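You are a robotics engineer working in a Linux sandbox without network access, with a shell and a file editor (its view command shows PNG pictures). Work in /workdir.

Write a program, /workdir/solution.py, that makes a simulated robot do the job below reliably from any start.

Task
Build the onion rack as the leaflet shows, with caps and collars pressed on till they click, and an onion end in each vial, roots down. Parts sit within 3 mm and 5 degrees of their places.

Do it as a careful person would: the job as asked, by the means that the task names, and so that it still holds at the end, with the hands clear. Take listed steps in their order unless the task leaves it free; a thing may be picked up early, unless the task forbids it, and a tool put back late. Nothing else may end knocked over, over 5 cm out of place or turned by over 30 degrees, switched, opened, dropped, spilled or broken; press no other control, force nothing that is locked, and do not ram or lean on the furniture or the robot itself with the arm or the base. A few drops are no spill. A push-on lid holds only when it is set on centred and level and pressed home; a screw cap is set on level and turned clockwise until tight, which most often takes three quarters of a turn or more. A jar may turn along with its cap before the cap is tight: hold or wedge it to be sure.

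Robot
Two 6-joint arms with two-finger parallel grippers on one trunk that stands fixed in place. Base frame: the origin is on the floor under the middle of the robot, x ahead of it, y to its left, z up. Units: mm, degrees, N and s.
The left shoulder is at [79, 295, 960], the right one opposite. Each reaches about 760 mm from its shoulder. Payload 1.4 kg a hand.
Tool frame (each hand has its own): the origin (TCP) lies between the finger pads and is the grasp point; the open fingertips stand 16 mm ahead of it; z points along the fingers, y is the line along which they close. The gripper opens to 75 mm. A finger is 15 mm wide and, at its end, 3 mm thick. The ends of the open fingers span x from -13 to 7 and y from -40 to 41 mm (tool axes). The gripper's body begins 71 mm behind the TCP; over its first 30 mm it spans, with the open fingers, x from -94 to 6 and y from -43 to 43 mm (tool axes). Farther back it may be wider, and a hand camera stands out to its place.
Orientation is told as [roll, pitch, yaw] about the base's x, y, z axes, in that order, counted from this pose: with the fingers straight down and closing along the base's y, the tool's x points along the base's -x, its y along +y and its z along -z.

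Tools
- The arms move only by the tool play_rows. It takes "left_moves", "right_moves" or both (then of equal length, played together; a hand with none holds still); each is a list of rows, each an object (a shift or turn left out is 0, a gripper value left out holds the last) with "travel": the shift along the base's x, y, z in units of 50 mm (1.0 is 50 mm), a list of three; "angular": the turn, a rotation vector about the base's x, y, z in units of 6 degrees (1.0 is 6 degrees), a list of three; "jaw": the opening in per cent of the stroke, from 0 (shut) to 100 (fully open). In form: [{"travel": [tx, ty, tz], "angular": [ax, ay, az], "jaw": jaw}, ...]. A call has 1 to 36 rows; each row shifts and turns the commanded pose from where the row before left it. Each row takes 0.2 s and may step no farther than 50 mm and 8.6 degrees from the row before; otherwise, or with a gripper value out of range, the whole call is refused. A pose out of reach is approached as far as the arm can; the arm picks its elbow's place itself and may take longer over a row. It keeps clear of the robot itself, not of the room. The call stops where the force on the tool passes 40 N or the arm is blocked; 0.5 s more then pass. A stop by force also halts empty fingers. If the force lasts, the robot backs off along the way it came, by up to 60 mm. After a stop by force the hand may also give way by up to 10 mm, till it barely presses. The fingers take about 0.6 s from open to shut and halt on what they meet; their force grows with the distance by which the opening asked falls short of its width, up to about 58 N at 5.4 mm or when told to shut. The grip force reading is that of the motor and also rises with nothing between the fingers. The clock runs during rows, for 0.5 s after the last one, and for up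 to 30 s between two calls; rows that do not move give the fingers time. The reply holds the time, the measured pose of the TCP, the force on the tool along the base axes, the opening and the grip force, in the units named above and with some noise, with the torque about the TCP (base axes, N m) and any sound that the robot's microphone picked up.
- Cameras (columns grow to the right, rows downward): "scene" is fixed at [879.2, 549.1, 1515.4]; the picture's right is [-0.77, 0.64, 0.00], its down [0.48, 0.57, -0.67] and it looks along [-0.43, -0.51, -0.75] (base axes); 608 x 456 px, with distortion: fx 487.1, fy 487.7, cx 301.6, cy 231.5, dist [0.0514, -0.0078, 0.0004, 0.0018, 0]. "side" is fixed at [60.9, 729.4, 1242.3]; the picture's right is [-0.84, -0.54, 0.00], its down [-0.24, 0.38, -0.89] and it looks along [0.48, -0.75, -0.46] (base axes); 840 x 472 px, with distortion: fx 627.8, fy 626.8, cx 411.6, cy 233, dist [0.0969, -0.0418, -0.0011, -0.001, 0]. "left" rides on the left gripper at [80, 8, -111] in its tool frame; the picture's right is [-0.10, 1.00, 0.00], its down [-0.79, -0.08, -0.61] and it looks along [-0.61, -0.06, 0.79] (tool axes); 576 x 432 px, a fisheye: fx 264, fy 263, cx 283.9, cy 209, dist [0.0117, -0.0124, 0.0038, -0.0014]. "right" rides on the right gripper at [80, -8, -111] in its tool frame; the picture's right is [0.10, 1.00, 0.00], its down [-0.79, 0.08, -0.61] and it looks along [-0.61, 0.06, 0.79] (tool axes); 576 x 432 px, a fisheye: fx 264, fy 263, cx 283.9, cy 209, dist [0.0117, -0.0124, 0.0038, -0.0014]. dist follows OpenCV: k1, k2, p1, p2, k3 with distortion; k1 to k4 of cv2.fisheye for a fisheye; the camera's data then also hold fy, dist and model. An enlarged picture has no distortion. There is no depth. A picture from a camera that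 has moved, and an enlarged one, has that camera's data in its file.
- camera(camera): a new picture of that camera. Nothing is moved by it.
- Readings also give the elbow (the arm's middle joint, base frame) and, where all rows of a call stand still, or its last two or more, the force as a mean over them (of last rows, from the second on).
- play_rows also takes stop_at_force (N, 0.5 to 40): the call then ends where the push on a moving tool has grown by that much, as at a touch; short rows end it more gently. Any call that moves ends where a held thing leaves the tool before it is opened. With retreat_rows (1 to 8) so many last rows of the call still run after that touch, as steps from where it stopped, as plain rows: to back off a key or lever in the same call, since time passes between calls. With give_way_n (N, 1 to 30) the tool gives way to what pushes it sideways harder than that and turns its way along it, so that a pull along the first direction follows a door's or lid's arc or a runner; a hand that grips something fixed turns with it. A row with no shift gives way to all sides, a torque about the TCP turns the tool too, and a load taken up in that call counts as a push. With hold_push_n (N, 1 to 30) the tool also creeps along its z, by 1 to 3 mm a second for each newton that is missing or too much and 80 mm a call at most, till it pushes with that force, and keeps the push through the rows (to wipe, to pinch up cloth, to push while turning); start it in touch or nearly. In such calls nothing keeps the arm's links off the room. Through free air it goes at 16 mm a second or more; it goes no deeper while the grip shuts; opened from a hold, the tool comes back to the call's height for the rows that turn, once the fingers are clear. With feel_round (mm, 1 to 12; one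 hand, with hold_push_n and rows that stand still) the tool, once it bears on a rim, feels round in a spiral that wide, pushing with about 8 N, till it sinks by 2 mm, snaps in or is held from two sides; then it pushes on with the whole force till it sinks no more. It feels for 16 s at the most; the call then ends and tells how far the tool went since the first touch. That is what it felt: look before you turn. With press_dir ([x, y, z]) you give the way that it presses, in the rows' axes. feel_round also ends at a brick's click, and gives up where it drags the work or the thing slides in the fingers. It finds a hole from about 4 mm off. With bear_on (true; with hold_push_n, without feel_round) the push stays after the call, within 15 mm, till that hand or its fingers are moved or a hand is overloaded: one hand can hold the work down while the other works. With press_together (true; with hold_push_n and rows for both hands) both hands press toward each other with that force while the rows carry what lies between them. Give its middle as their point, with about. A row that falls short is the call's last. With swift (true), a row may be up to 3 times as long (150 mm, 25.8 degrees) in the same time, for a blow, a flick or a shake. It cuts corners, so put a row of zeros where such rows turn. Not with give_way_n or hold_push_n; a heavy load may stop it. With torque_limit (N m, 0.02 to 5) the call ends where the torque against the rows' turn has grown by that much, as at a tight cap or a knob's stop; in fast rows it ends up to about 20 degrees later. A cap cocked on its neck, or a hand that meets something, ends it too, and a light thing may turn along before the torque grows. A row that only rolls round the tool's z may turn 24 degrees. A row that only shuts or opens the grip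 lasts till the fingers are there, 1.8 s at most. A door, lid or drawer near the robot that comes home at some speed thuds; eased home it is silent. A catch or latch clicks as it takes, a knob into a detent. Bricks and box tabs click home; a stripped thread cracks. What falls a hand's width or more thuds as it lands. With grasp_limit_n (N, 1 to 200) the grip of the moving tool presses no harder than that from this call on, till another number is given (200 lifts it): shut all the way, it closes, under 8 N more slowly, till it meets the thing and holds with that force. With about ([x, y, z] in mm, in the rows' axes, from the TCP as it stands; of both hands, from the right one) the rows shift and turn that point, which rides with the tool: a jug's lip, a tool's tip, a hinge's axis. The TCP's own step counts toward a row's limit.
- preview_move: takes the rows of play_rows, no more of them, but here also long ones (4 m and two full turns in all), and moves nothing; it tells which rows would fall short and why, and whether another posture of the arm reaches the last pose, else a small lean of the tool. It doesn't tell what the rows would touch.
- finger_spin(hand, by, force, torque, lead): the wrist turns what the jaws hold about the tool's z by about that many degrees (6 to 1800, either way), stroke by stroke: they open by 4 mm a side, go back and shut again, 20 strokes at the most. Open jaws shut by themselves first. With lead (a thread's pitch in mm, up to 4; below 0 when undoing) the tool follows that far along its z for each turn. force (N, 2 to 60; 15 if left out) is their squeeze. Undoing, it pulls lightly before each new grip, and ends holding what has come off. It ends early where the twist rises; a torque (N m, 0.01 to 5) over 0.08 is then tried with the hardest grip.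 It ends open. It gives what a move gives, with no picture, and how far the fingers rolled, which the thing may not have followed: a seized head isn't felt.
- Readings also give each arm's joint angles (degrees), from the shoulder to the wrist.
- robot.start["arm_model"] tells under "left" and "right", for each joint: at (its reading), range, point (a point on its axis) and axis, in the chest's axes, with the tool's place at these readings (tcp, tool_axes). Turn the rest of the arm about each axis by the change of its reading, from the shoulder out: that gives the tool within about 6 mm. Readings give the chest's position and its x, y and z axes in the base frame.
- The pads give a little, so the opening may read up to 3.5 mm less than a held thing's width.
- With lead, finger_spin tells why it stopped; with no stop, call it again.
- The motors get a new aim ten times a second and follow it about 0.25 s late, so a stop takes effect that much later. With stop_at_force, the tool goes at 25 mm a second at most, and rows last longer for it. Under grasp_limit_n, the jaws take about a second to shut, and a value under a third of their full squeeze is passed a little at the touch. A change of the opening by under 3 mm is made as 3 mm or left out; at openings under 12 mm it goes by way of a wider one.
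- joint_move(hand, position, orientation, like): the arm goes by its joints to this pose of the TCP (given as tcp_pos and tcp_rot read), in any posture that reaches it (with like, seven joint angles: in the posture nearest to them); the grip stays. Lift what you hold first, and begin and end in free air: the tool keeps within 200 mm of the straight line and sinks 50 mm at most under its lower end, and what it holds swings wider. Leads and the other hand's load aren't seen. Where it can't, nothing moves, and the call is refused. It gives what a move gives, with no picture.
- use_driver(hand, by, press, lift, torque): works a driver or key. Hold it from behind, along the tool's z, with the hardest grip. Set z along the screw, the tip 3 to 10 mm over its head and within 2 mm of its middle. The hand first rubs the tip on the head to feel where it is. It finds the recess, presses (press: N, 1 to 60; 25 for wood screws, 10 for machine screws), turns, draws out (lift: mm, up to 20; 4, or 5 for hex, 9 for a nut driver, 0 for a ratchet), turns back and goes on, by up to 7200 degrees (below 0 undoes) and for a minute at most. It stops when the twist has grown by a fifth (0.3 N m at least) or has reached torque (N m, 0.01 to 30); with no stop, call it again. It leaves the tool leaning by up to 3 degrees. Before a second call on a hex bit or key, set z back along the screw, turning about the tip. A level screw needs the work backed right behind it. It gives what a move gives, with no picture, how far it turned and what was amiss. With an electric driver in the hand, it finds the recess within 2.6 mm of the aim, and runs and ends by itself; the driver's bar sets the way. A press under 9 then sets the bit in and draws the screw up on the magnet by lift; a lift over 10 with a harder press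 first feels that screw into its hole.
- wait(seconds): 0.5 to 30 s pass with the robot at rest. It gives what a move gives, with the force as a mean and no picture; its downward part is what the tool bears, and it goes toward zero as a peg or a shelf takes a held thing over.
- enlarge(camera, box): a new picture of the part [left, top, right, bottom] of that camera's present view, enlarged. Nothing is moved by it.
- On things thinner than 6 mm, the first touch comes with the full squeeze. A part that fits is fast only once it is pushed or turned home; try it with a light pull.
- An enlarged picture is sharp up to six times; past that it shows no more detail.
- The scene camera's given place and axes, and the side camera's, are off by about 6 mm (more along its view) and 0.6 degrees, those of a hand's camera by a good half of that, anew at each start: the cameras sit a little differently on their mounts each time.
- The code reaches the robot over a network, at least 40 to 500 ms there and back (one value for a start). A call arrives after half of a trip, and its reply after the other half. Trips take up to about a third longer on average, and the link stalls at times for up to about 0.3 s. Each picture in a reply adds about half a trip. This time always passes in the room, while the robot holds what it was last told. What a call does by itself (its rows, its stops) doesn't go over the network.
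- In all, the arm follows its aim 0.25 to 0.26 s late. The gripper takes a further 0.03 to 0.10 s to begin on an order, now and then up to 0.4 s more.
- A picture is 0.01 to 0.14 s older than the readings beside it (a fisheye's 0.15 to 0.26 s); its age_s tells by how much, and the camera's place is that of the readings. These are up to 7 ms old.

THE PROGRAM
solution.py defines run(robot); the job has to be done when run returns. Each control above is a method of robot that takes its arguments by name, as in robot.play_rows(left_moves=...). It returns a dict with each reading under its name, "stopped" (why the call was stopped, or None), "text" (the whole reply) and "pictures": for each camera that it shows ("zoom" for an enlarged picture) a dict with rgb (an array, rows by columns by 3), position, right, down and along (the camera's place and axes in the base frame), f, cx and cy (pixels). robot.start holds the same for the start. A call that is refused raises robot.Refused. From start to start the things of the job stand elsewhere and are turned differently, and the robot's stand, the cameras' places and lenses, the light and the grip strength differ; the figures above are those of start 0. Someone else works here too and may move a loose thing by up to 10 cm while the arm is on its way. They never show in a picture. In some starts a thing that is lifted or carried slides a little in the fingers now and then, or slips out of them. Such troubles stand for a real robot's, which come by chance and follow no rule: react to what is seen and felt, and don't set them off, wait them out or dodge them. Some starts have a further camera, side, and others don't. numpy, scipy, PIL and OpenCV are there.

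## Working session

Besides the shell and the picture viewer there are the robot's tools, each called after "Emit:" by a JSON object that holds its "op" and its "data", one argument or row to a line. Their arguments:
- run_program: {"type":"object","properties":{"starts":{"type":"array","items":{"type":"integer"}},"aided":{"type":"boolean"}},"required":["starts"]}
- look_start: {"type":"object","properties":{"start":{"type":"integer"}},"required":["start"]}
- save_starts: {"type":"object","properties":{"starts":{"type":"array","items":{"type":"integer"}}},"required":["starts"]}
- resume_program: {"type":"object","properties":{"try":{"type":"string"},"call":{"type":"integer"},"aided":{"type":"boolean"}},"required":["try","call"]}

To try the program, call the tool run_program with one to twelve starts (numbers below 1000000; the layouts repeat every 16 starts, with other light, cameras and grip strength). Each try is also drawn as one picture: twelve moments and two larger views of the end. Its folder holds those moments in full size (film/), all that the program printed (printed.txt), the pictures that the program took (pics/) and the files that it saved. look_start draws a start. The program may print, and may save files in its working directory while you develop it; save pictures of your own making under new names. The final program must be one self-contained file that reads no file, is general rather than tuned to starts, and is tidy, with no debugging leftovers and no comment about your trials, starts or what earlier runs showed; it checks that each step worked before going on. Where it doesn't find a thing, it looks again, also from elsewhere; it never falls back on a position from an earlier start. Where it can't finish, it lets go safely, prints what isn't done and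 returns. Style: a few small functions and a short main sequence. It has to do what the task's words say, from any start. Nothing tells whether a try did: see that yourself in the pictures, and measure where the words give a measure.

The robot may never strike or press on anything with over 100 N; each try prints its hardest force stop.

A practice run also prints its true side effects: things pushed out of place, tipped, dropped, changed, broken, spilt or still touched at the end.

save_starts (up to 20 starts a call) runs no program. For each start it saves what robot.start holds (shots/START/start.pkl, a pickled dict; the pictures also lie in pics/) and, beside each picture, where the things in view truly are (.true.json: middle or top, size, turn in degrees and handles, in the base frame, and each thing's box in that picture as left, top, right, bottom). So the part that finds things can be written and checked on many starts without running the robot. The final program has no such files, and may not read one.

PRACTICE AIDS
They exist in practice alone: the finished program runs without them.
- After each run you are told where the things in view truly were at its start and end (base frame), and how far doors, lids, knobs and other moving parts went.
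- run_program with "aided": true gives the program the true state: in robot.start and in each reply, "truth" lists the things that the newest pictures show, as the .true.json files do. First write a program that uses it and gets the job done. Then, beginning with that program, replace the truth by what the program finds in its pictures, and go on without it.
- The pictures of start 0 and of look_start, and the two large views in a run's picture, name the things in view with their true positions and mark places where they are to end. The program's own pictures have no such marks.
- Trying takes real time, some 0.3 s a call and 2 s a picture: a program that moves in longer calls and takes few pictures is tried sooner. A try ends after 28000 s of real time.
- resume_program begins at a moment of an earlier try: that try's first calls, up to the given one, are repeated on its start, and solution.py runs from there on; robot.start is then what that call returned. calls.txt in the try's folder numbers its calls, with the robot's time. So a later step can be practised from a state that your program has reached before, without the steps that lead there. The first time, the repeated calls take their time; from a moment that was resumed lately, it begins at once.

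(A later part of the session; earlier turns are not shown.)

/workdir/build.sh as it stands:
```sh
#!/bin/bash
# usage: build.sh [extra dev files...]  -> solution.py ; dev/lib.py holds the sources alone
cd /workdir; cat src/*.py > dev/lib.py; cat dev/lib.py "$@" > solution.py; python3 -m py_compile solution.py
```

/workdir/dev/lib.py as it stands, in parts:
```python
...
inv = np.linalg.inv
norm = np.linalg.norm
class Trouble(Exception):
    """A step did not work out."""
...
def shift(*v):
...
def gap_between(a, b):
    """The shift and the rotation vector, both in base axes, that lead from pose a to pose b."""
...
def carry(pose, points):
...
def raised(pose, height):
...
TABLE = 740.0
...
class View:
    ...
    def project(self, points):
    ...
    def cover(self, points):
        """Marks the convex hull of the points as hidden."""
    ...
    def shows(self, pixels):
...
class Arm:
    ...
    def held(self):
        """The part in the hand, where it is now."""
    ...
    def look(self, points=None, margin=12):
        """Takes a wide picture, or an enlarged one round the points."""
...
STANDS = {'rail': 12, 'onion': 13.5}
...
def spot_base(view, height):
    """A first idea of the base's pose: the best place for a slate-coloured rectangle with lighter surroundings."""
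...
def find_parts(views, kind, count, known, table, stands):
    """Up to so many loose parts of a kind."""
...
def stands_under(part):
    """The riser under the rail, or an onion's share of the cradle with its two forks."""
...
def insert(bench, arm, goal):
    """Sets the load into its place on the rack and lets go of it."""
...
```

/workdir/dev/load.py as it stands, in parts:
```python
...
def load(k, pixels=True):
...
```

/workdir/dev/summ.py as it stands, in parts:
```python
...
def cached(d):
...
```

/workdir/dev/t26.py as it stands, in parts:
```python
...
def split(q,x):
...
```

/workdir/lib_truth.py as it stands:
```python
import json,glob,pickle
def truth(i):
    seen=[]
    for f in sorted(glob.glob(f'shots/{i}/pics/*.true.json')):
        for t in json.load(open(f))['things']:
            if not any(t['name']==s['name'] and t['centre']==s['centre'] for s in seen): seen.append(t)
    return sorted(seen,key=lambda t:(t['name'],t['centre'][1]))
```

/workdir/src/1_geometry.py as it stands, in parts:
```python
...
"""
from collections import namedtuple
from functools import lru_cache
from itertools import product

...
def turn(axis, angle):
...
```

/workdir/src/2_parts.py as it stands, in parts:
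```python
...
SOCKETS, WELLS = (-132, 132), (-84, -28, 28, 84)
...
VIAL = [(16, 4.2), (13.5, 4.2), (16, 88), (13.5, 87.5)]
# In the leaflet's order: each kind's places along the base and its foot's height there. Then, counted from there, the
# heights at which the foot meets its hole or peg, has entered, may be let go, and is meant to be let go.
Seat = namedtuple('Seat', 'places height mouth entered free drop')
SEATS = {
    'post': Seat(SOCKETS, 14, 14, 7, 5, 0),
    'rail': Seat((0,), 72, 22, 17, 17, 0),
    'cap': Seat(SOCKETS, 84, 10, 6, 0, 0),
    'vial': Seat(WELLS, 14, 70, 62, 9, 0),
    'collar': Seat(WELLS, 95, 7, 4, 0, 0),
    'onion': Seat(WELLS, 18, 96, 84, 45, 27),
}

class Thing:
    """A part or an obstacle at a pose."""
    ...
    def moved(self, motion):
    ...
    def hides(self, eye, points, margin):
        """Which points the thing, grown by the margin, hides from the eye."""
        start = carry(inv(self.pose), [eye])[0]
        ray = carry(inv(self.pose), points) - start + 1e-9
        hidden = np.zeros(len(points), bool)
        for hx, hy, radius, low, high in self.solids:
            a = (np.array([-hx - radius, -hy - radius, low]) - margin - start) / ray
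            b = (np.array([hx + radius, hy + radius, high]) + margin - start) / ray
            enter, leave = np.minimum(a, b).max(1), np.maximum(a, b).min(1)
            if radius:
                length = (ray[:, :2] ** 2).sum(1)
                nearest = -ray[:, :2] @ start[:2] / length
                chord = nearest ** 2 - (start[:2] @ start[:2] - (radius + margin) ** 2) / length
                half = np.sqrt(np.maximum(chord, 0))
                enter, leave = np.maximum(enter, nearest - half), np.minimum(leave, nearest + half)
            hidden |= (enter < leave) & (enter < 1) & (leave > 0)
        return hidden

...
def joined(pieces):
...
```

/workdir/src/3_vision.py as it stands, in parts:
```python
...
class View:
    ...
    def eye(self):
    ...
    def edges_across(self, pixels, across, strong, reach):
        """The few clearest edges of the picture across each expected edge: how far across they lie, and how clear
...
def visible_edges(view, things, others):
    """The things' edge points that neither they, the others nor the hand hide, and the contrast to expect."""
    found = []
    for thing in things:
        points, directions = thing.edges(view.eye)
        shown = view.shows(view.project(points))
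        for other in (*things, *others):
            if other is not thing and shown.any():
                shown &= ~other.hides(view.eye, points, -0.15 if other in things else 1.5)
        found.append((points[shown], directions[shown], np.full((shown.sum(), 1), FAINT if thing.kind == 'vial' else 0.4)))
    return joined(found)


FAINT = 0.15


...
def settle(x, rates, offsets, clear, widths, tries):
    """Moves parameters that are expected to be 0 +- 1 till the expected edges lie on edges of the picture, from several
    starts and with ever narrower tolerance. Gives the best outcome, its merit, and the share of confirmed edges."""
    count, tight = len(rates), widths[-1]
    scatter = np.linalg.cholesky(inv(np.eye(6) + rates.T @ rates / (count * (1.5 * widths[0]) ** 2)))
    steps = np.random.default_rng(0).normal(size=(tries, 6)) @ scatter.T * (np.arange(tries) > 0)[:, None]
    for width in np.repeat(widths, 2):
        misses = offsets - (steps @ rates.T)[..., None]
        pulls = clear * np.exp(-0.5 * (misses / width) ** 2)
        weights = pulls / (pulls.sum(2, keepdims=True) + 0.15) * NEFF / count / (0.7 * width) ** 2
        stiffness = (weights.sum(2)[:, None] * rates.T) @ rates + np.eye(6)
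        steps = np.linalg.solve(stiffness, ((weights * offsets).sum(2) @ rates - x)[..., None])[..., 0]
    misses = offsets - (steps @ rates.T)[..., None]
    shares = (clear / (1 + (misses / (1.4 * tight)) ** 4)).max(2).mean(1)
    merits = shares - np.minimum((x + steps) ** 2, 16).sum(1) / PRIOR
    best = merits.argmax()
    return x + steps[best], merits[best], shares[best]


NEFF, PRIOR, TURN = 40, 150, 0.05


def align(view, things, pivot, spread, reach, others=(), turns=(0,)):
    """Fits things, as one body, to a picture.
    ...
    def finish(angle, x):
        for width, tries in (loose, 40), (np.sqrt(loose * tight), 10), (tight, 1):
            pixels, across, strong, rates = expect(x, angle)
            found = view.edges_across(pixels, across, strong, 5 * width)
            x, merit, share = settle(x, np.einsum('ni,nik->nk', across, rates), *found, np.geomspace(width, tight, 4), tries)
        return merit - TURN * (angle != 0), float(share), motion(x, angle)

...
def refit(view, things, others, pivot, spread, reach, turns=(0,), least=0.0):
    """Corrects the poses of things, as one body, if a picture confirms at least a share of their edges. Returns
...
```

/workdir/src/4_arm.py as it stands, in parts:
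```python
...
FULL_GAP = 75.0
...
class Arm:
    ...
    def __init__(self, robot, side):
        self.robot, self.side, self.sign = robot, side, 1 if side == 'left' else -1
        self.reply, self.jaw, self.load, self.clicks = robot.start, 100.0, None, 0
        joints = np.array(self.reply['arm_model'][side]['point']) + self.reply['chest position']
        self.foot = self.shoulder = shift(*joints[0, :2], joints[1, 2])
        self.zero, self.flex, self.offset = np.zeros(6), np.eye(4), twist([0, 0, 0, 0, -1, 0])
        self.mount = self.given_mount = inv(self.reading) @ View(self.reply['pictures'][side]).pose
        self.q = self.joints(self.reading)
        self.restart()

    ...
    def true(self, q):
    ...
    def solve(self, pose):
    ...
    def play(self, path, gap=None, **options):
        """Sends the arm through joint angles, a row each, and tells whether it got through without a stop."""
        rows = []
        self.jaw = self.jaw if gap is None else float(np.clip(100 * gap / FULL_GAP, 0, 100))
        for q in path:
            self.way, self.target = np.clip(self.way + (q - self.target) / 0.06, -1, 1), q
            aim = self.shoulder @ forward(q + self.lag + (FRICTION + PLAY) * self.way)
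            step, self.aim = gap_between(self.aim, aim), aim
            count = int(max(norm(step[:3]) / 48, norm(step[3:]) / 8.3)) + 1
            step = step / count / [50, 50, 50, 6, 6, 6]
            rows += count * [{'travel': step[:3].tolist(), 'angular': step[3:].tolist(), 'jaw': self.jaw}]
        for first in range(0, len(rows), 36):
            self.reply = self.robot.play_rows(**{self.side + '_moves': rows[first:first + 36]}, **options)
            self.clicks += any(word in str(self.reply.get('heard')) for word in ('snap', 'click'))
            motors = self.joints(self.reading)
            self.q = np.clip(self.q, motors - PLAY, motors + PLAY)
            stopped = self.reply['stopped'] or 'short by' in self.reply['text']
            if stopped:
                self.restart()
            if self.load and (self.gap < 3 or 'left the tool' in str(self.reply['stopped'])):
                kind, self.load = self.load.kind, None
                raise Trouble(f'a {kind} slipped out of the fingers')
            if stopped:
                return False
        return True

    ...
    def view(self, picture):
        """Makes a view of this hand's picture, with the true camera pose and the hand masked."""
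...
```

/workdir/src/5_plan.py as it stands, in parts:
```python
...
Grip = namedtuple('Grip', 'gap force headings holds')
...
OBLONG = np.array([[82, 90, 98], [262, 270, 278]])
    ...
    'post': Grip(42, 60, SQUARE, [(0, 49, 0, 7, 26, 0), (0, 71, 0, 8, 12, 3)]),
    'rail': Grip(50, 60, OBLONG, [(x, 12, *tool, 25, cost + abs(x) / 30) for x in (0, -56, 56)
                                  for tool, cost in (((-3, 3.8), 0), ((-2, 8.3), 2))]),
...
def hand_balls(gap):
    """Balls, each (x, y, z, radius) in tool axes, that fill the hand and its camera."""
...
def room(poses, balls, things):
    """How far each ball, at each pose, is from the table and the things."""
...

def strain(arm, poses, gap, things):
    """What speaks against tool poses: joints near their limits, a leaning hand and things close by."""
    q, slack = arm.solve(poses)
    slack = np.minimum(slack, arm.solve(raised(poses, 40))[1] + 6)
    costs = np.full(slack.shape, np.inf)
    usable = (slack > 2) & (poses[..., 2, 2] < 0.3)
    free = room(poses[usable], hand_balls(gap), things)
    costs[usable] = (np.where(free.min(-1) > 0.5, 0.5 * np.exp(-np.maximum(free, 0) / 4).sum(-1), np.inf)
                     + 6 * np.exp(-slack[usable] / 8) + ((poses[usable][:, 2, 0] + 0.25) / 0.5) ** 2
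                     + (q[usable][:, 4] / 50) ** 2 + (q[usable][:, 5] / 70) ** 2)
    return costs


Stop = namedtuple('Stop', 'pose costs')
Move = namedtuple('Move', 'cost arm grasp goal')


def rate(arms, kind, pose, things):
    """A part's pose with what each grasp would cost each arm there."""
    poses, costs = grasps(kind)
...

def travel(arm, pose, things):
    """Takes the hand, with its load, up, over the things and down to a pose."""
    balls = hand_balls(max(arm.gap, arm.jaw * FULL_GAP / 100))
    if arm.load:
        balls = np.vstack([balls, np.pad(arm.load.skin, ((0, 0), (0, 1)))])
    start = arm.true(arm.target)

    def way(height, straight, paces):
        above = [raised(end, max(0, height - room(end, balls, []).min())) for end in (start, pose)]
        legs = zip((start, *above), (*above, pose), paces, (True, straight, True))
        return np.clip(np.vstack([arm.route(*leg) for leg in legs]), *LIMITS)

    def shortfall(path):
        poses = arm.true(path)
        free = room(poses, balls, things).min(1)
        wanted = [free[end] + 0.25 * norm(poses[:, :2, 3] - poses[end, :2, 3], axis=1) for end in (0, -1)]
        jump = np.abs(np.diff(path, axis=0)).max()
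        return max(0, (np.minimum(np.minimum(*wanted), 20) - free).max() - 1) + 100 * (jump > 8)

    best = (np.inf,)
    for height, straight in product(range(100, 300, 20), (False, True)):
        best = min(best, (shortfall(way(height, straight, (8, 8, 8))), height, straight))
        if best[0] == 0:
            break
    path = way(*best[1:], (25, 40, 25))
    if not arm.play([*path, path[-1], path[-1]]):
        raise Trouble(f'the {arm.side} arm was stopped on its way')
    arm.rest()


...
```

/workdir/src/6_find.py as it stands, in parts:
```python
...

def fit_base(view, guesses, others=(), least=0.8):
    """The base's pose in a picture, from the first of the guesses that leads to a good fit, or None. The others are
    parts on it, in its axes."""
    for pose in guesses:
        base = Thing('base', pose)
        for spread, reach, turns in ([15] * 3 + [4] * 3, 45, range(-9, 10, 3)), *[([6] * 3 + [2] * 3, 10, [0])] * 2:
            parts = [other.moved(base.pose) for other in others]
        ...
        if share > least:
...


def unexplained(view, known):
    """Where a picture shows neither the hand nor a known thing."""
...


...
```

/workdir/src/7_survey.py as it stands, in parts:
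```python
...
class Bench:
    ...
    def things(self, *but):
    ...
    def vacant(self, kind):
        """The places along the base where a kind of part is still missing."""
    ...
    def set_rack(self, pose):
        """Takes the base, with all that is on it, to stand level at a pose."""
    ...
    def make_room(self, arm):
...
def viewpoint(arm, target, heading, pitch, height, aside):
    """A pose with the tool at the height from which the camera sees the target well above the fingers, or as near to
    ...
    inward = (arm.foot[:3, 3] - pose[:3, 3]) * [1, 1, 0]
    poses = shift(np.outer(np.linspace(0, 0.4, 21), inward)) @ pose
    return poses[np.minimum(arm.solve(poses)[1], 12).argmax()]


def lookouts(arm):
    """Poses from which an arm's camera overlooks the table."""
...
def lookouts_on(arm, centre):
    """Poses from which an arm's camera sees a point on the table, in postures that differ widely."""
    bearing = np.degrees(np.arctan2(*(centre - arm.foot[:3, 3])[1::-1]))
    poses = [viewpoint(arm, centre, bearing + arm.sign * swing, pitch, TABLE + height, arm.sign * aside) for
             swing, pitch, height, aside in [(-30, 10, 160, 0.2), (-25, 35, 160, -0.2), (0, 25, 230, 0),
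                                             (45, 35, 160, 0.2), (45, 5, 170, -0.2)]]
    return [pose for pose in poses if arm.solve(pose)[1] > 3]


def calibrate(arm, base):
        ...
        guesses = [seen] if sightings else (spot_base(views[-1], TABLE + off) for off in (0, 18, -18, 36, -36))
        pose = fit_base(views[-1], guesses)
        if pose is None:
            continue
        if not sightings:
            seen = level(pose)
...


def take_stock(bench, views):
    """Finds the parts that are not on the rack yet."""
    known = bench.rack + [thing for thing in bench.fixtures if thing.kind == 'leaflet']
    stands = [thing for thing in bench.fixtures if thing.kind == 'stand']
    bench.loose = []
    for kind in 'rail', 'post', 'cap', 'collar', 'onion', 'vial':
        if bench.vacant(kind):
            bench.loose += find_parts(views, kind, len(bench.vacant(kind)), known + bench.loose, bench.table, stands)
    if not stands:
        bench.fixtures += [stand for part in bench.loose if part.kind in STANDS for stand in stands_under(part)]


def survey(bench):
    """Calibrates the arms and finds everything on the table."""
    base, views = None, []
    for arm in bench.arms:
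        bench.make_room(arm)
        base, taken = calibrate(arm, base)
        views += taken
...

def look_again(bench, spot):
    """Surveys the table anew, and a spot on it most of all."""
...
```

```bash
cd /workdir && ./build.sh dev/logger.py dev/hooks.py && cd dev && export OMP_NUM_THREADS=1 OPENBLAS_NUM_THREADS=1 && cat dbg.py && time python3 t_plan.py 0 5 | cut -c1-900
```

```text
"""Offline helpers."""
import sys; sys.path[:0]=['/workdir','/workdir/dev']
from lib import *
from load import load
from mont import mont
np.set_printoptions(precision=2,suppress=True,linewidth=170)
def draw(view,things,others=(),col=(255,0,0),img=None,s=1):
    if img is None:
        img=cv2.resize(view.rgb,None,fx=s,fy=s,interpolation=cv2.INTER_CUBIC)
    pts,_,_=visible_edges(view,things,others)
    for u,v in (view.project(pts)+.5)*s-.5:
        cv2.circle(img,(int(round(u)),int(round(v))),0 if s*view.focal[0]<500 else 1,col,-1)
    return img
class Fake:
    def __init__(s,start): s.start=start
def tpose(t,h):
    return shift(np.array(t['centre'])-[0,0,h/2])@turn('z',t.get('turn',0))
def survey_of(key):
    """views with calibrated poses, base, arms, truth moved into the program's world"""
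    L=load(key); st=L[0][3]; arms={s:Arm(Fake(st),s) for s in('left','right')}; views=[]; truth=[]
    pics={'left':[],'right':[]}
    for n,name,kw,r in L:
        for t in r.get('truth',[]):
            if not any(t['name']==s['name'] and t['centre']==s['centre'] for s in truth): truth.append(t)
        if name=="play_rows":
            a=arms["left" if "left_moves" in kw else "right"]; a.reply=r; m=a.joints(a.reading); a.q=np.clip(a.q,m-PLAY,m+PLAY)
        if name=="camera": r["pictures"][kw["camera"]]["state"]=(arms[kw["camera"]].reply,arms[kw["camera"]].q)
        if name=='camera': pics[kw['camera']].append(r['pictures'][kw['camera']])
        if name=='note' and kw.get('what')=='cal':
            a=arms[kw['side']]; a.zero,a.flex,a.mount,a.foot=kw['zero'],kw['flex'],kw['mount'],kw['foot']; base=kw['base']
            for p in pics[kw['side']]:
                a.reply,a.q=p["state"]; v=a.view(p); v.side=a.side; views.append(v)
    b=[t for t in truth if t['name']=='slate base'][0]
    B=shift(*b['centre'][:2],740)@turn('z',b['yaw'])
    if B[:3,0]@base[:3,0]<0: B=B@turn('z',180)
    W=base@inv(B)
    kinds={'slate base':'base','square post':'post','vial rail':'rail','growing vial':'vial','green onion end':'onion','post cap':'cap','vial collar':'collar'}
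    things=[]
    for t in truth:
        k=kinds[t['name']]; h=SHAPES[k][-1][4]
        P=W@shift(t['centre'])@turn('z',t['yaw'])
        if k=='onion': P=P@turn('x',-90)
        things.append(Thing(k,P@shift(0,0,-h/2)))
    return views,base,arms,things
def trace(key,side,first=0,last=10**9):
    """commanded (accumulated) and read joint angles per call"""
    L=load(key,pixels=False); a=Arm(Fake({**L[0][3],'pictures':load_start_pics(key)}),side); aim=a.reading; out=[]
    for n,name,kw,r in L[1:]:
        if name=='play_rows' and side+'_moves' in kw:
            path=[]
            for row in kw[side+'_moves']:
                aim=displaced(aim,np.r_[np.array(row.get('travel',[0,0,0]))*50,np.array(row.get('angular',[0,0,0]))*6]); path.append(a.joints(aim))
            a.reply=r
            if first<=n<=last: out.append((n,np.array(path),a.joints(a.reading),r,kw))
            if r['stopped']: aim=a.reading
        elif name=='note' and first<=n<=last: out.append((n,None,None,None,kw))
    return out
def load_start_pics(key):
    import pickle,load as _l
    r=pickle.load(open(_l.rundir(key)+'/log.pkl','rb'))[3]
    return {c:{**p,'rgb':cv2.imdecode(p['png'],1)} for c,p in r['pictures'].items()}
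0 |post r0(27/15>4/15) l2(-88/11>4/11) |rail l26(-14/42>-3/42) |cap l2(15/18>-25/18) l15(-1/54>-45/54) |vial r4(47/20>24/21) l4(-14/20>-35/20) l4(6/27>-35/27) r7(58/57>4/57) |collar r1(14/18>25/18) l2(-43/20>-25/21) |onion r8(23/0>-5/90) r10(23/0>-15/90) r10(23/3>-5/93) r18(23/3>-35/93) 17.4s
5 |post r0(22/15>-6/15) l1(-58/24>-6/24) |rail r17(3/42>-6/42) |cap l2(-16/24>-26/24) l5(-3/51>-46/51) |vial l4(-6/27>-36/27) l5(-1/33>-36/33) l6(0/39>-36/38) l7(-34/45>-46/45) |collar r2(2/20>23/20) r2(-22/29>23/29) |onion *r3(0/18>-30/18) r7(-30/-6>23/83) *r3(0/18>-30/18) r8(-30/-8>13/81) *r3(0/18>-30/18) r8(-30/-8>23/81) *r4(0/30>29/30) l8(29/-3>-36/87) 116.8s
real	2m15.143s
user	2m8.148s
sys	0m3.822s
```

```bash
cd /workdir/dev && export OMP_NUM_THREADS=1 OPENBLAS_NUM_THREADS=1 && python3 - <<'E'
from summ import *
for s in range(32,40):
    on=False
    for n,t in cached(f'/workdir/runs/017_start{s}'):
        if t.startswith('PLAN'): on=t.split()[1]=='rail'
        if on and s in(32,37,33) and not t.startswith('STOCK'): print(s,n,re.sub(r'\s+',' ',t)[:190])
E
```

```text
32 81 PLAN rail left final [691 41 756] -> [535 -41 812] cost 29.2 pitch 45>45 hold [56.7 4.8 12.6] t=157 cpu 0
32 89  picked: moved [-0.7 0.5 2.7] share 0.76 gap 21.3 load [9.1 0. 4.1] true (array([-1.8, -0.5, -3.8]), 2)
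32 91  sight load 0.58 [ 8. 0.8 -0.9 -0.6 15.8 0.5] rack 0.71 [ 1.2 -1.7 2.9] tilt 16 true (array([ 2.9, -2. , 4.8]), 0)
32 93  sight load 0.72 [ 3.4 -0.2 -2.3 -0.8 5.3 -1.2] rack 0.63 [-0.8 -0.3 0.7] tilt 6 true (array([ 4.5, -2.3, 7.1]), 15)
32 96  enter True h 7.9 [-2.6 1.4 5.9 0.6 0.8 -0.4] F [-1.9, 0.9, 3.7] gap 21.3 clicks 0 true (array([ 2. , -1.8, 15. ]), 20)
32 97  sink True h 4.8 [ 0.3 -1.8 3.4 -0.5 -0.1 -0.3] F [-0.6, 0.7, 4.2] gap 21.3 clicks 0 true (array([ 4. , -5.8, 13.1]), 21)
32 101  CHECK rail 0.25 [ -0.1 -0.6 -10.3 1.1 2. 0.2] true (array([ -3.9, -8.4, -43.9]), 0)
33 112 PLAN rail right final [570 -69 756] -> [420 -96 812] cost 1.4 pitch 21>21 hold [ 0. 4.2 14.5] t=122 cpu 0
33 121  picked: moved [ 8.2 -4.5 1.3] share 0.94 gap 28.1 load [-2.4 0. -0.8] true (array([-9.5, 3.9, -2.9]), 2)
33 123  sight load 0.78 [ 0.8 -0.1 0.6 -0.1 0.9 0.1] rack 0.86 [0.5 0.4 1.1] tilt 1 true (array([-0.1, 0.9, 0.5]), 1)
33 125  sight load 0.77 [ 0. -0.1 -0. -0. -0. -0. ] rack 0.89 [-0.3 -0.5 -1.3] tilt 0 true (array([0.1, 0. , 0.5]), 1)
33 128  enter True h 5.2 [-4.3 -1.6 4.2 -0.2 0.8 -0.3] F [-0.5, 0.4, 1.6] gap 28.1 clicks 0 true (array([-4., -1., 4.]), 1)
33 129  sink True h 0.5 [-1.9 -0. 0.1 -0.1 0.5 -0.3] F [0.5, 0.4, 3.8] gap 28.1 clicks 0 true (array([-2., 0., 1.]), 0)
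33 133  CHECK rail 0.88 [-0.3 0.3 0.1 0. 0.2 0. ] true (array([0., 1., 0.]), 0)
37 188 PLAN rail right final [682 -19 759] -> [569 -58 812] cost 22.1 pitch 45>45 hold [-56. 4.8 12.6] t=296 cpu 1
37 198 TROUBLE the fingers did not close on the rail
37 236 PLAN rail right final [683 -20 760] -> [566 -57 812] cost 22.3 pitch 45>45 hold [-56. 4.8 12.6] t=419 cpu 1
37 244  picked: moved [-0.8 1.6 2. ] share 0.91 gap 25.7 load [3.7 0. 0.4] true (array([ 11.9, -2.9, -10.8]), 19)
37 246  sight load 0.84 [ -6.7 -0.1 8.8 1.1 -24.6 -0.8] rack 0.71 [ 1. -0.7 1.2] tilt 24 true (array([-0.8, 0.6, 0.5]), 24)
37 248  sight load 0.81 [-0.1 0.1 0.1 0.1 0.6 0. ] rack 0.70 [-0.5 -0.8 -0.7] tilt 1 true (array([-0.4, -0.1, -0.2]), 1)
37 251  enter True h 1.8 [-2.2 -1. -0.1 -0.5 0.9 0. ] F [-9.0, -4.0, 0.2] gap 24.2 clicks 0 true (array([-1., -1., 1.]), 0)
37 252  sink True h 0.6 [-1.3 -0.7 -0.9 -0.4 0.6 0. ] F [2.2, 1.1, 4.8] gap 24.2 clicks 0 true (array([-1., -0., 0.]), 0)
37 256  CHECK rail 0.94 [-0.4 -0.4 -0.2 0. 0.2 0.1] true (array([-1., -0., -0.]), 0)
```

```bash
cd /workdir && cp -r src old/src_c && python3 - <<'E'
import re
def sub(path, old, new, count=1):
    s=open(path).read()
    assert s.count(old)>=1, (path, old[:50])
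    open(path,'w').write(s.replace(old,new,count))

# ---- parts
p='src/2_parts.py'
sub(p,"""        start = carry(inv(self.pose), [eye])[0]
        ray = carry(inv(self.pose), points) - start + 1e-9
""","""        start = carry(inv(self.pose), np.atleast_2d(eye))
        ray = carry(inv(self.pose), points) - start + 1e-9
""")
sub(p,"""                nearest = -ray[:, :2] @ start[:2] / length
                chord = nearest ** 2 - (start[:2] @ start[:2] - (radius + margin) ** 2) / length
""","""                nearest = -(ray * start)[:, :2].sum(1) / length
                chord = nearest ** 2 - ((start[:, :2] ** 2).sum(1) - (radius + margin) ** 2) / length
""")
sub(p,'''"""Which points the thing, grown by the margin, hides from the eye."""''','''"""Which points the thing, grown by the margin, hides from the eye, or each from its own eye."""''')
sub(p,"""# In the leaflet's order: each kind's places along the base and its foot's height there. Then, counted from there, the
# heights at which the foot meets its hole or peg, has entered, may be let go, and is meant to be let go.
Seat = namedtuple('Seat', 'places height mouth entered free drop')
SEATS = {
    'post': Seat(SOCKETS, 14, 14, 7, 5, 0),
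    'rail': Seat((0,), 72, 22, 17, 17, 0),
    'cap': Seat(SOCKETS, 84, 10, 6, 0, 0),
    'vial': Seat(WELLS, 14, 70, 62, 9, 0),
    'collar': Seat(WELLS, 95, 7, 4, 0, 0),
    'onion': Seat(WELLS, 18, 96, 84, 45, 27),
}""","""# In the leaflet's order: each kind's places along the base and its foot's height there. Then, counted from there, the
# heights at which the foot is lined up, meets its hole or peg, has entered, may be let go, and is meant to be let go.
Seat = namedtuple('Seat', 'places height hover mouth entered free drop')
SEATS = {
    'post': Seat(SOCKETS, 14, 42, 14, 7, 5, 0),
    'rail': Seat((0,), 72, 50, 22, 17, 17, 0),
    'cap': Seat(SOCKETS, 84, 38, 10, 6, 0, 0),
    'vial': Seat(WELLS, 14, 98, 70, 62, 9, 0),
    'collar': Seat(WELLS, 95, 35, 7, 4, 0, 0),
    'onion': Seat(WELLS, 18, 116, 96, 84, 45, 27),
}""")

# ---- vision tidy
p='src/3_vision.py'
sub(p,"""        found.append((points[shown], directions[shown], np.full((shown.sum(), 1), FAINT if thing.kind == 'vial' else 0.4)))
    return joined(found)


FAINT = 0.15
""","""        strong = np.full((shown.sum(), 1), 0.15 if thing.kind == 'vial' else 0.4)
        found.append((points[shown], directions[shown], strong))
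    return joined(found)
""")
sub(p,"* NEFF / count","* 40 / count")
sub(p,".sum(1) / PRIOR",".sum(1) / 150")
sub(p,"""

NEFF, PRIOR, TURN = 40, 150, 0.05
""","")
sub(p,"merit - TURN *","merit - 0.05 *")
sub(p,"""            found = view.edges_across(pixels, across, strong, 5 * width)
            x, merit, share = settle(x, np.einsum('ni,nik->nk', across, rates), *found, np.geomspace(width, tight, 4), tries)
""","""            found, rates = view.edges_across(pixels, across, strong, 5 * width), np.einsum('ni,nik->nk', across, rates)
            x, merit, share = settle(x, rates, *found, np.geomspace(width, tight, 4), tries)
""")

# ---- arm
p='src/4_arm.py'
sub(p,"self.reply, self.jaw, self.load, self.clicks = robot.start, 100.0, None, 0","self.reply, self.jaw, self.load, self.clicks, self.mishaps = robot.start, 100.0, None, 0, []")
sub(p,"raise Trouble(f'a {kind} slipped out of the fingers')","raise Trouble(f'the {kind} slipped out of the fingers')")

# ---- plan
p='src/5_plan.py'
sub(p,"""    'rail': Grip(50, 60, OBLONG, [(x, 12, *tool, 25, cost + abs(x) / 30) for x in (0, -56, 56)""","""    'rail': Grip(50, 60, OBLONG, [(x, 12, *tool, 27.5, cost + abs(x) / 30) for x in (0, -56, 56)""")
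s=open(p).read()
a=s.index('def strain('); b=s.index('Stop = namedtuple')
s=s[:a]+'''def strain(arm, poses, gap, things):
    """What speaks against tool poses: joints near their limits, a leaning hand, things that are close by or that block
    the camera's view, and a likeness to poses at which something went wrong."""
    q, slack = arm.solve(poses)
    slack = np.minimum(slack, arm.solve(raised(poses, 40))[1] + 6)
    costs = np.full(slack.shape, np.inf)
    usable = (slack > 2) & (poses[..., 2, 2] < 0.3)
    poses, q, slack = poses[usable], q[usable], slack[usable]
    free = room(poses, hand_balls(gap), things)
    eyes, spots = (raised(poses, 25) @ arm.mount)[:, :3, 3], carry(poses, [8 * Z])[:, 0]
    costs[usable] = (np.where(free.min(-1) > 0.5, 0.5 * np.exp(-np.maximum(free, 0) / 4).sum(-1), np.inf)
                     + 6 * np.exp(-slack / 8) + (q[:, 4] / 50) ** 2 + (q[:, 5] / 70) ** 2
                     + ((poses[:, 2, 0] + 0.25) / 0.5) ** 2 + 10 * np.maximum(poses[:, 2, 2] + 0.3, 0)
                     + 12 * np.any([thing.hides(eyes, spots, 1) for thing in things], 0)
                     + sum(6 * np.exp(-(((poses - pose) / [0.3, 0.3, 0.3, 40]) ** 2).sum((1, 2))) for pose in arm.mishaps))
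    return costs


'''+s[b:]
a=s.index('def travel(')
s=s[:a]+'''def bulk(arm):
    """Balls in tool axes that fill the hand, as wide as it is or will be, and its load."""
    balls = hand_balls(max(arm.gap, arm.jaw * FULL_GAP / 100))
    return np.vstack([balls, np.pad(arm.load.skin, ((0, 0), (0, 1)))]) if arm.load else balls


def travel(arm, pose, things):
    """Takes the hand, with its load, up, over the things and down to a pose."""
    balls, start = bulk(arm), arm.true(arm.target)
'''+s[s.index('\n    def way(height'):]
s=s.replace("""    if not arm.play([*path, path[-1], path[-1]]):
        raise""","""    if not arm.play([*path, path[-1], path[-1]]) and norm(gap_between(arm.pose, pose)) > 25:
        raise""")
open(p,'w').write(s)

# ---- find
p='src/6_find.py'
s=open(p).read()
a=s.index('def fit_base('); b=s.index('def unexplained(')
s=s[:a]+'''def fit_base(view, guesses, parts=()):
    """The share of the base's edges that a picture confirms, and the base's pose, from the best of the guesses. The
    parts are those on it, in its axes."""
    fits = []
    for pose in guesses:
        rack = [Thing('base', pose), *(part.moved(pose) for part in parts)]
        for spread, reach, turns in ([15] * 3 + [4] * 3, 45, range(-9, 10, 3)), *[([6] * 3 + [2] * 3, 10, [0])] * 2:
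            share = refit(view, rack, (), shift(rack[0].middle), spread, reach, turns)
        fits.append((share, rack[0].pose))
        if share > 0.85:
            break
    return max(fits, key=lambda fit: fit[0])


'''+s[b:]
open(p,'w').write(s)
E
grep -n "27.5\|hold\[4\]" src/*.py
```

```text
src/5_plan.py:12:    'rail': Grip(50, 60, OBLONG, [(x, 12, *tool, 27.5, cost + abs(x) / 30) for x in (0, -56, 56)
src/8_handle.py:28:    if not any(-5.5 < arm.gap - hold[4] < 4 for hold in grip.holds):
```

```bash
cd /workdir && python3 - <<'E'
def sub(path, old, new, count=1):
    s=open(path).read()
    assert s.count(old)>=1, (path, old[:50])
    open(path,'w').write(s.replace(old,new,count))
sub('src/5_plan.py','27.5, cost','28.5, cost')

p='src/7_survey.py'
sub(p,"np.linspace(0, 0.4, 21), inward)) @ pose\n    return poses[np.minimum(arm.solve(poses)[1], 12).argmax()]","np.linspace(0, 0.4, 101), inward)) @ pose\n    return poses[np.minimum(arm.solve(poses)[1], 10).argmax()]")
sub(p,'''    """Poses from which an arm's camera sees a point on the table, in postures that differ widely."""
    bearing = np.degrees(np.arctan2(*(centre - arm.foot[:3, 3])[1::-1]))
    poses = [viewpoint(arm, centre, bearing + arm.sign * swing, pitch, TABLE + height, arm.sign * aside) for
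             swing, pitch, height, aside in [(-30, 10, 160, 0.2), (-25, 35, 160, -0.2), (0, 25, 230, 0),
                                             (45, 35, 160, 0.2), (45, 5, 170, -0.2)]]
''','''    """Poses from which an arm's camera sees a point on the table, in postures that differ widely. In one of them the
    hand leans so little that the arm has to stretch."""
    x, y, _ = centre - arm.foot[:3, 3]
    bearing, upright = np.degrees(np.arctan2(y, x)), (np.hypot(x, y) - 520) / 8
    poses = [viewpoint(arm, centre, bearing + arm.sign * swing, pitch, TABLE + height, arm.sign * aside) for
             swing, pitch, height, aside in [(-30, 10, 160, 0.2), (-25, 35, 160, -0.2), (0, 25, 230, 0),
                                             (0, upright, 170, 0), (45, 35, 160, 0.2), (45, 5, 170, -0.2)]]
''')
sub(p,"""        pose = fit_base(views[-1], guesses)
        if pose is None:
            continue
""","""        share, pose = fit_base(views[-1], guesses)
        if share < 0.75:
            continue
""")
s=open(p).read()
a=s.index('def take_stock('); b=s.index('def survey(')
s=s[:a]+'''def take_stock(bench, views):
    """Finds the parts that are neither on the rack nor in a hand."""
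    known = bench.rack + [thing for thing in bench.fixtures if thing.kind == 'leaflet']
    stands = [thing for thing in bench.fixtures if thing.kind == 'stand']
    bench.loose = []
    for kind in 'rail', 'post', 'cap', 'collar', 'onion', 'vial':
        count = len(bench.vacant(kind)) - sum(arm.load.kind == kind for arm in bench.arms if arm.load)
        if count:
            bench.loose += find_parts(views, kind, count, known + bench.loose, bench.table, stands)
    if not stands:
        bench.fixtures += [stand for part in bench.loose if part.kind in STANDS for stand in stands_under(part)]


'''+s[b:]
a=s.index('def look_again(')
s=s[:a]+'''def tour(bench, arm, poses):
    """The views from those of the poses that the hand can get to, if need be a little higher."""
    bench.make_room(arm)
    arm.jaw = arm.jaw if arm.load else 100.0
    for pose in poses:
        higher = shift(np.outer(np.arange(0, 120, 20), Z)) @ pose
        clear = (room(higher, bulk(arm), bench.things()).min(1) > 30) & (arm.solve(higher)[1] > 0)
        if clear.any():
            with suppress(Trouble):
                travel(arm, higher[clear.argmax()], bench.things())
                view = arm.look()
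                if arm.load:
                    view.cover(arm.held.skin)
                yield view


def find_rack(bench, views):
    """Finds the base, with all that is on it, where it was or anywhere else."""
    base, *parts = bench.rack
    parts, fits = [part.moved(inv(base.pose)) for part in parts], []
    for view in sorted(views, key=lambda view: -view.shows(view.project(base.skin)).mean())[:4]:
        spotted = spot_base(view, TABLE)
        spotted = spotted @ turn('z', 180 * (spotted[:3, 0] @ base.pose[:3, 0] < 0))
        fits.append(fit_base(view, [base.pose, spotted], parts))
    share, pose = max(fits, key=lambda fit: fit[0])
    if share > 0.55:
        bench.set_rack(pose)


def look_again(bench, spot):
    """Surveys the table anew, and a spot on it most of all."""
    views = []
    for arm in bench.arms:
        views += tour(bench, arm, lookouts(arm) + lookouts_on(arm, np.r_[spot, TABLE]) * (arm.sign * spot[1] > -100))
    find_rack(bench, views)
    take_stock(bench, views)
'''
s=s.replace("lookouts_on(arm, np.r_[spot, TABLE]) * (arm.sign * spot[1] > -100))","near)").replace("""    for arm in bench.arms:
        views += tour(""","""    for arm in bench.arms:
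        near = lookouts_on(arm, np.r_[spot, TABLE]) if arm.sign * spot[1] > -100 else []
        views += tour(""")
open(p,'w').write(s)
sub('src/1_geometry.py',"from collections import namedtuple\n","from collections import namedtuple\nfrom contextlib import suppress\n")
E
python3 - <<'E'
import sys; sys.path.insert(0,'/workdir/dev')
from load import load
import re
seen=set()
for s in (35,37):
  for n,name,kw,r in load(f'017_start{s}',pixels=False):
    if name=='play_rows' and r['stopped']: print(s,n,r['stopped'][:200], r['left_finger_gap'], r['right_finger_gap'])
E
```

```text
35 529 stopped in row 4 (left hand): the held thing left the tool; the commanded pose is now the measured one 0.3 27.5
35 831 stopped in row 4 (left hand): the held thing left the tool; the commanded pose is now the measured one 0.0 75.1
37 612 stopped in row 8 (right hand): the held thing left the tool; the commanded pose is now the measured one 74.5 0.0
```

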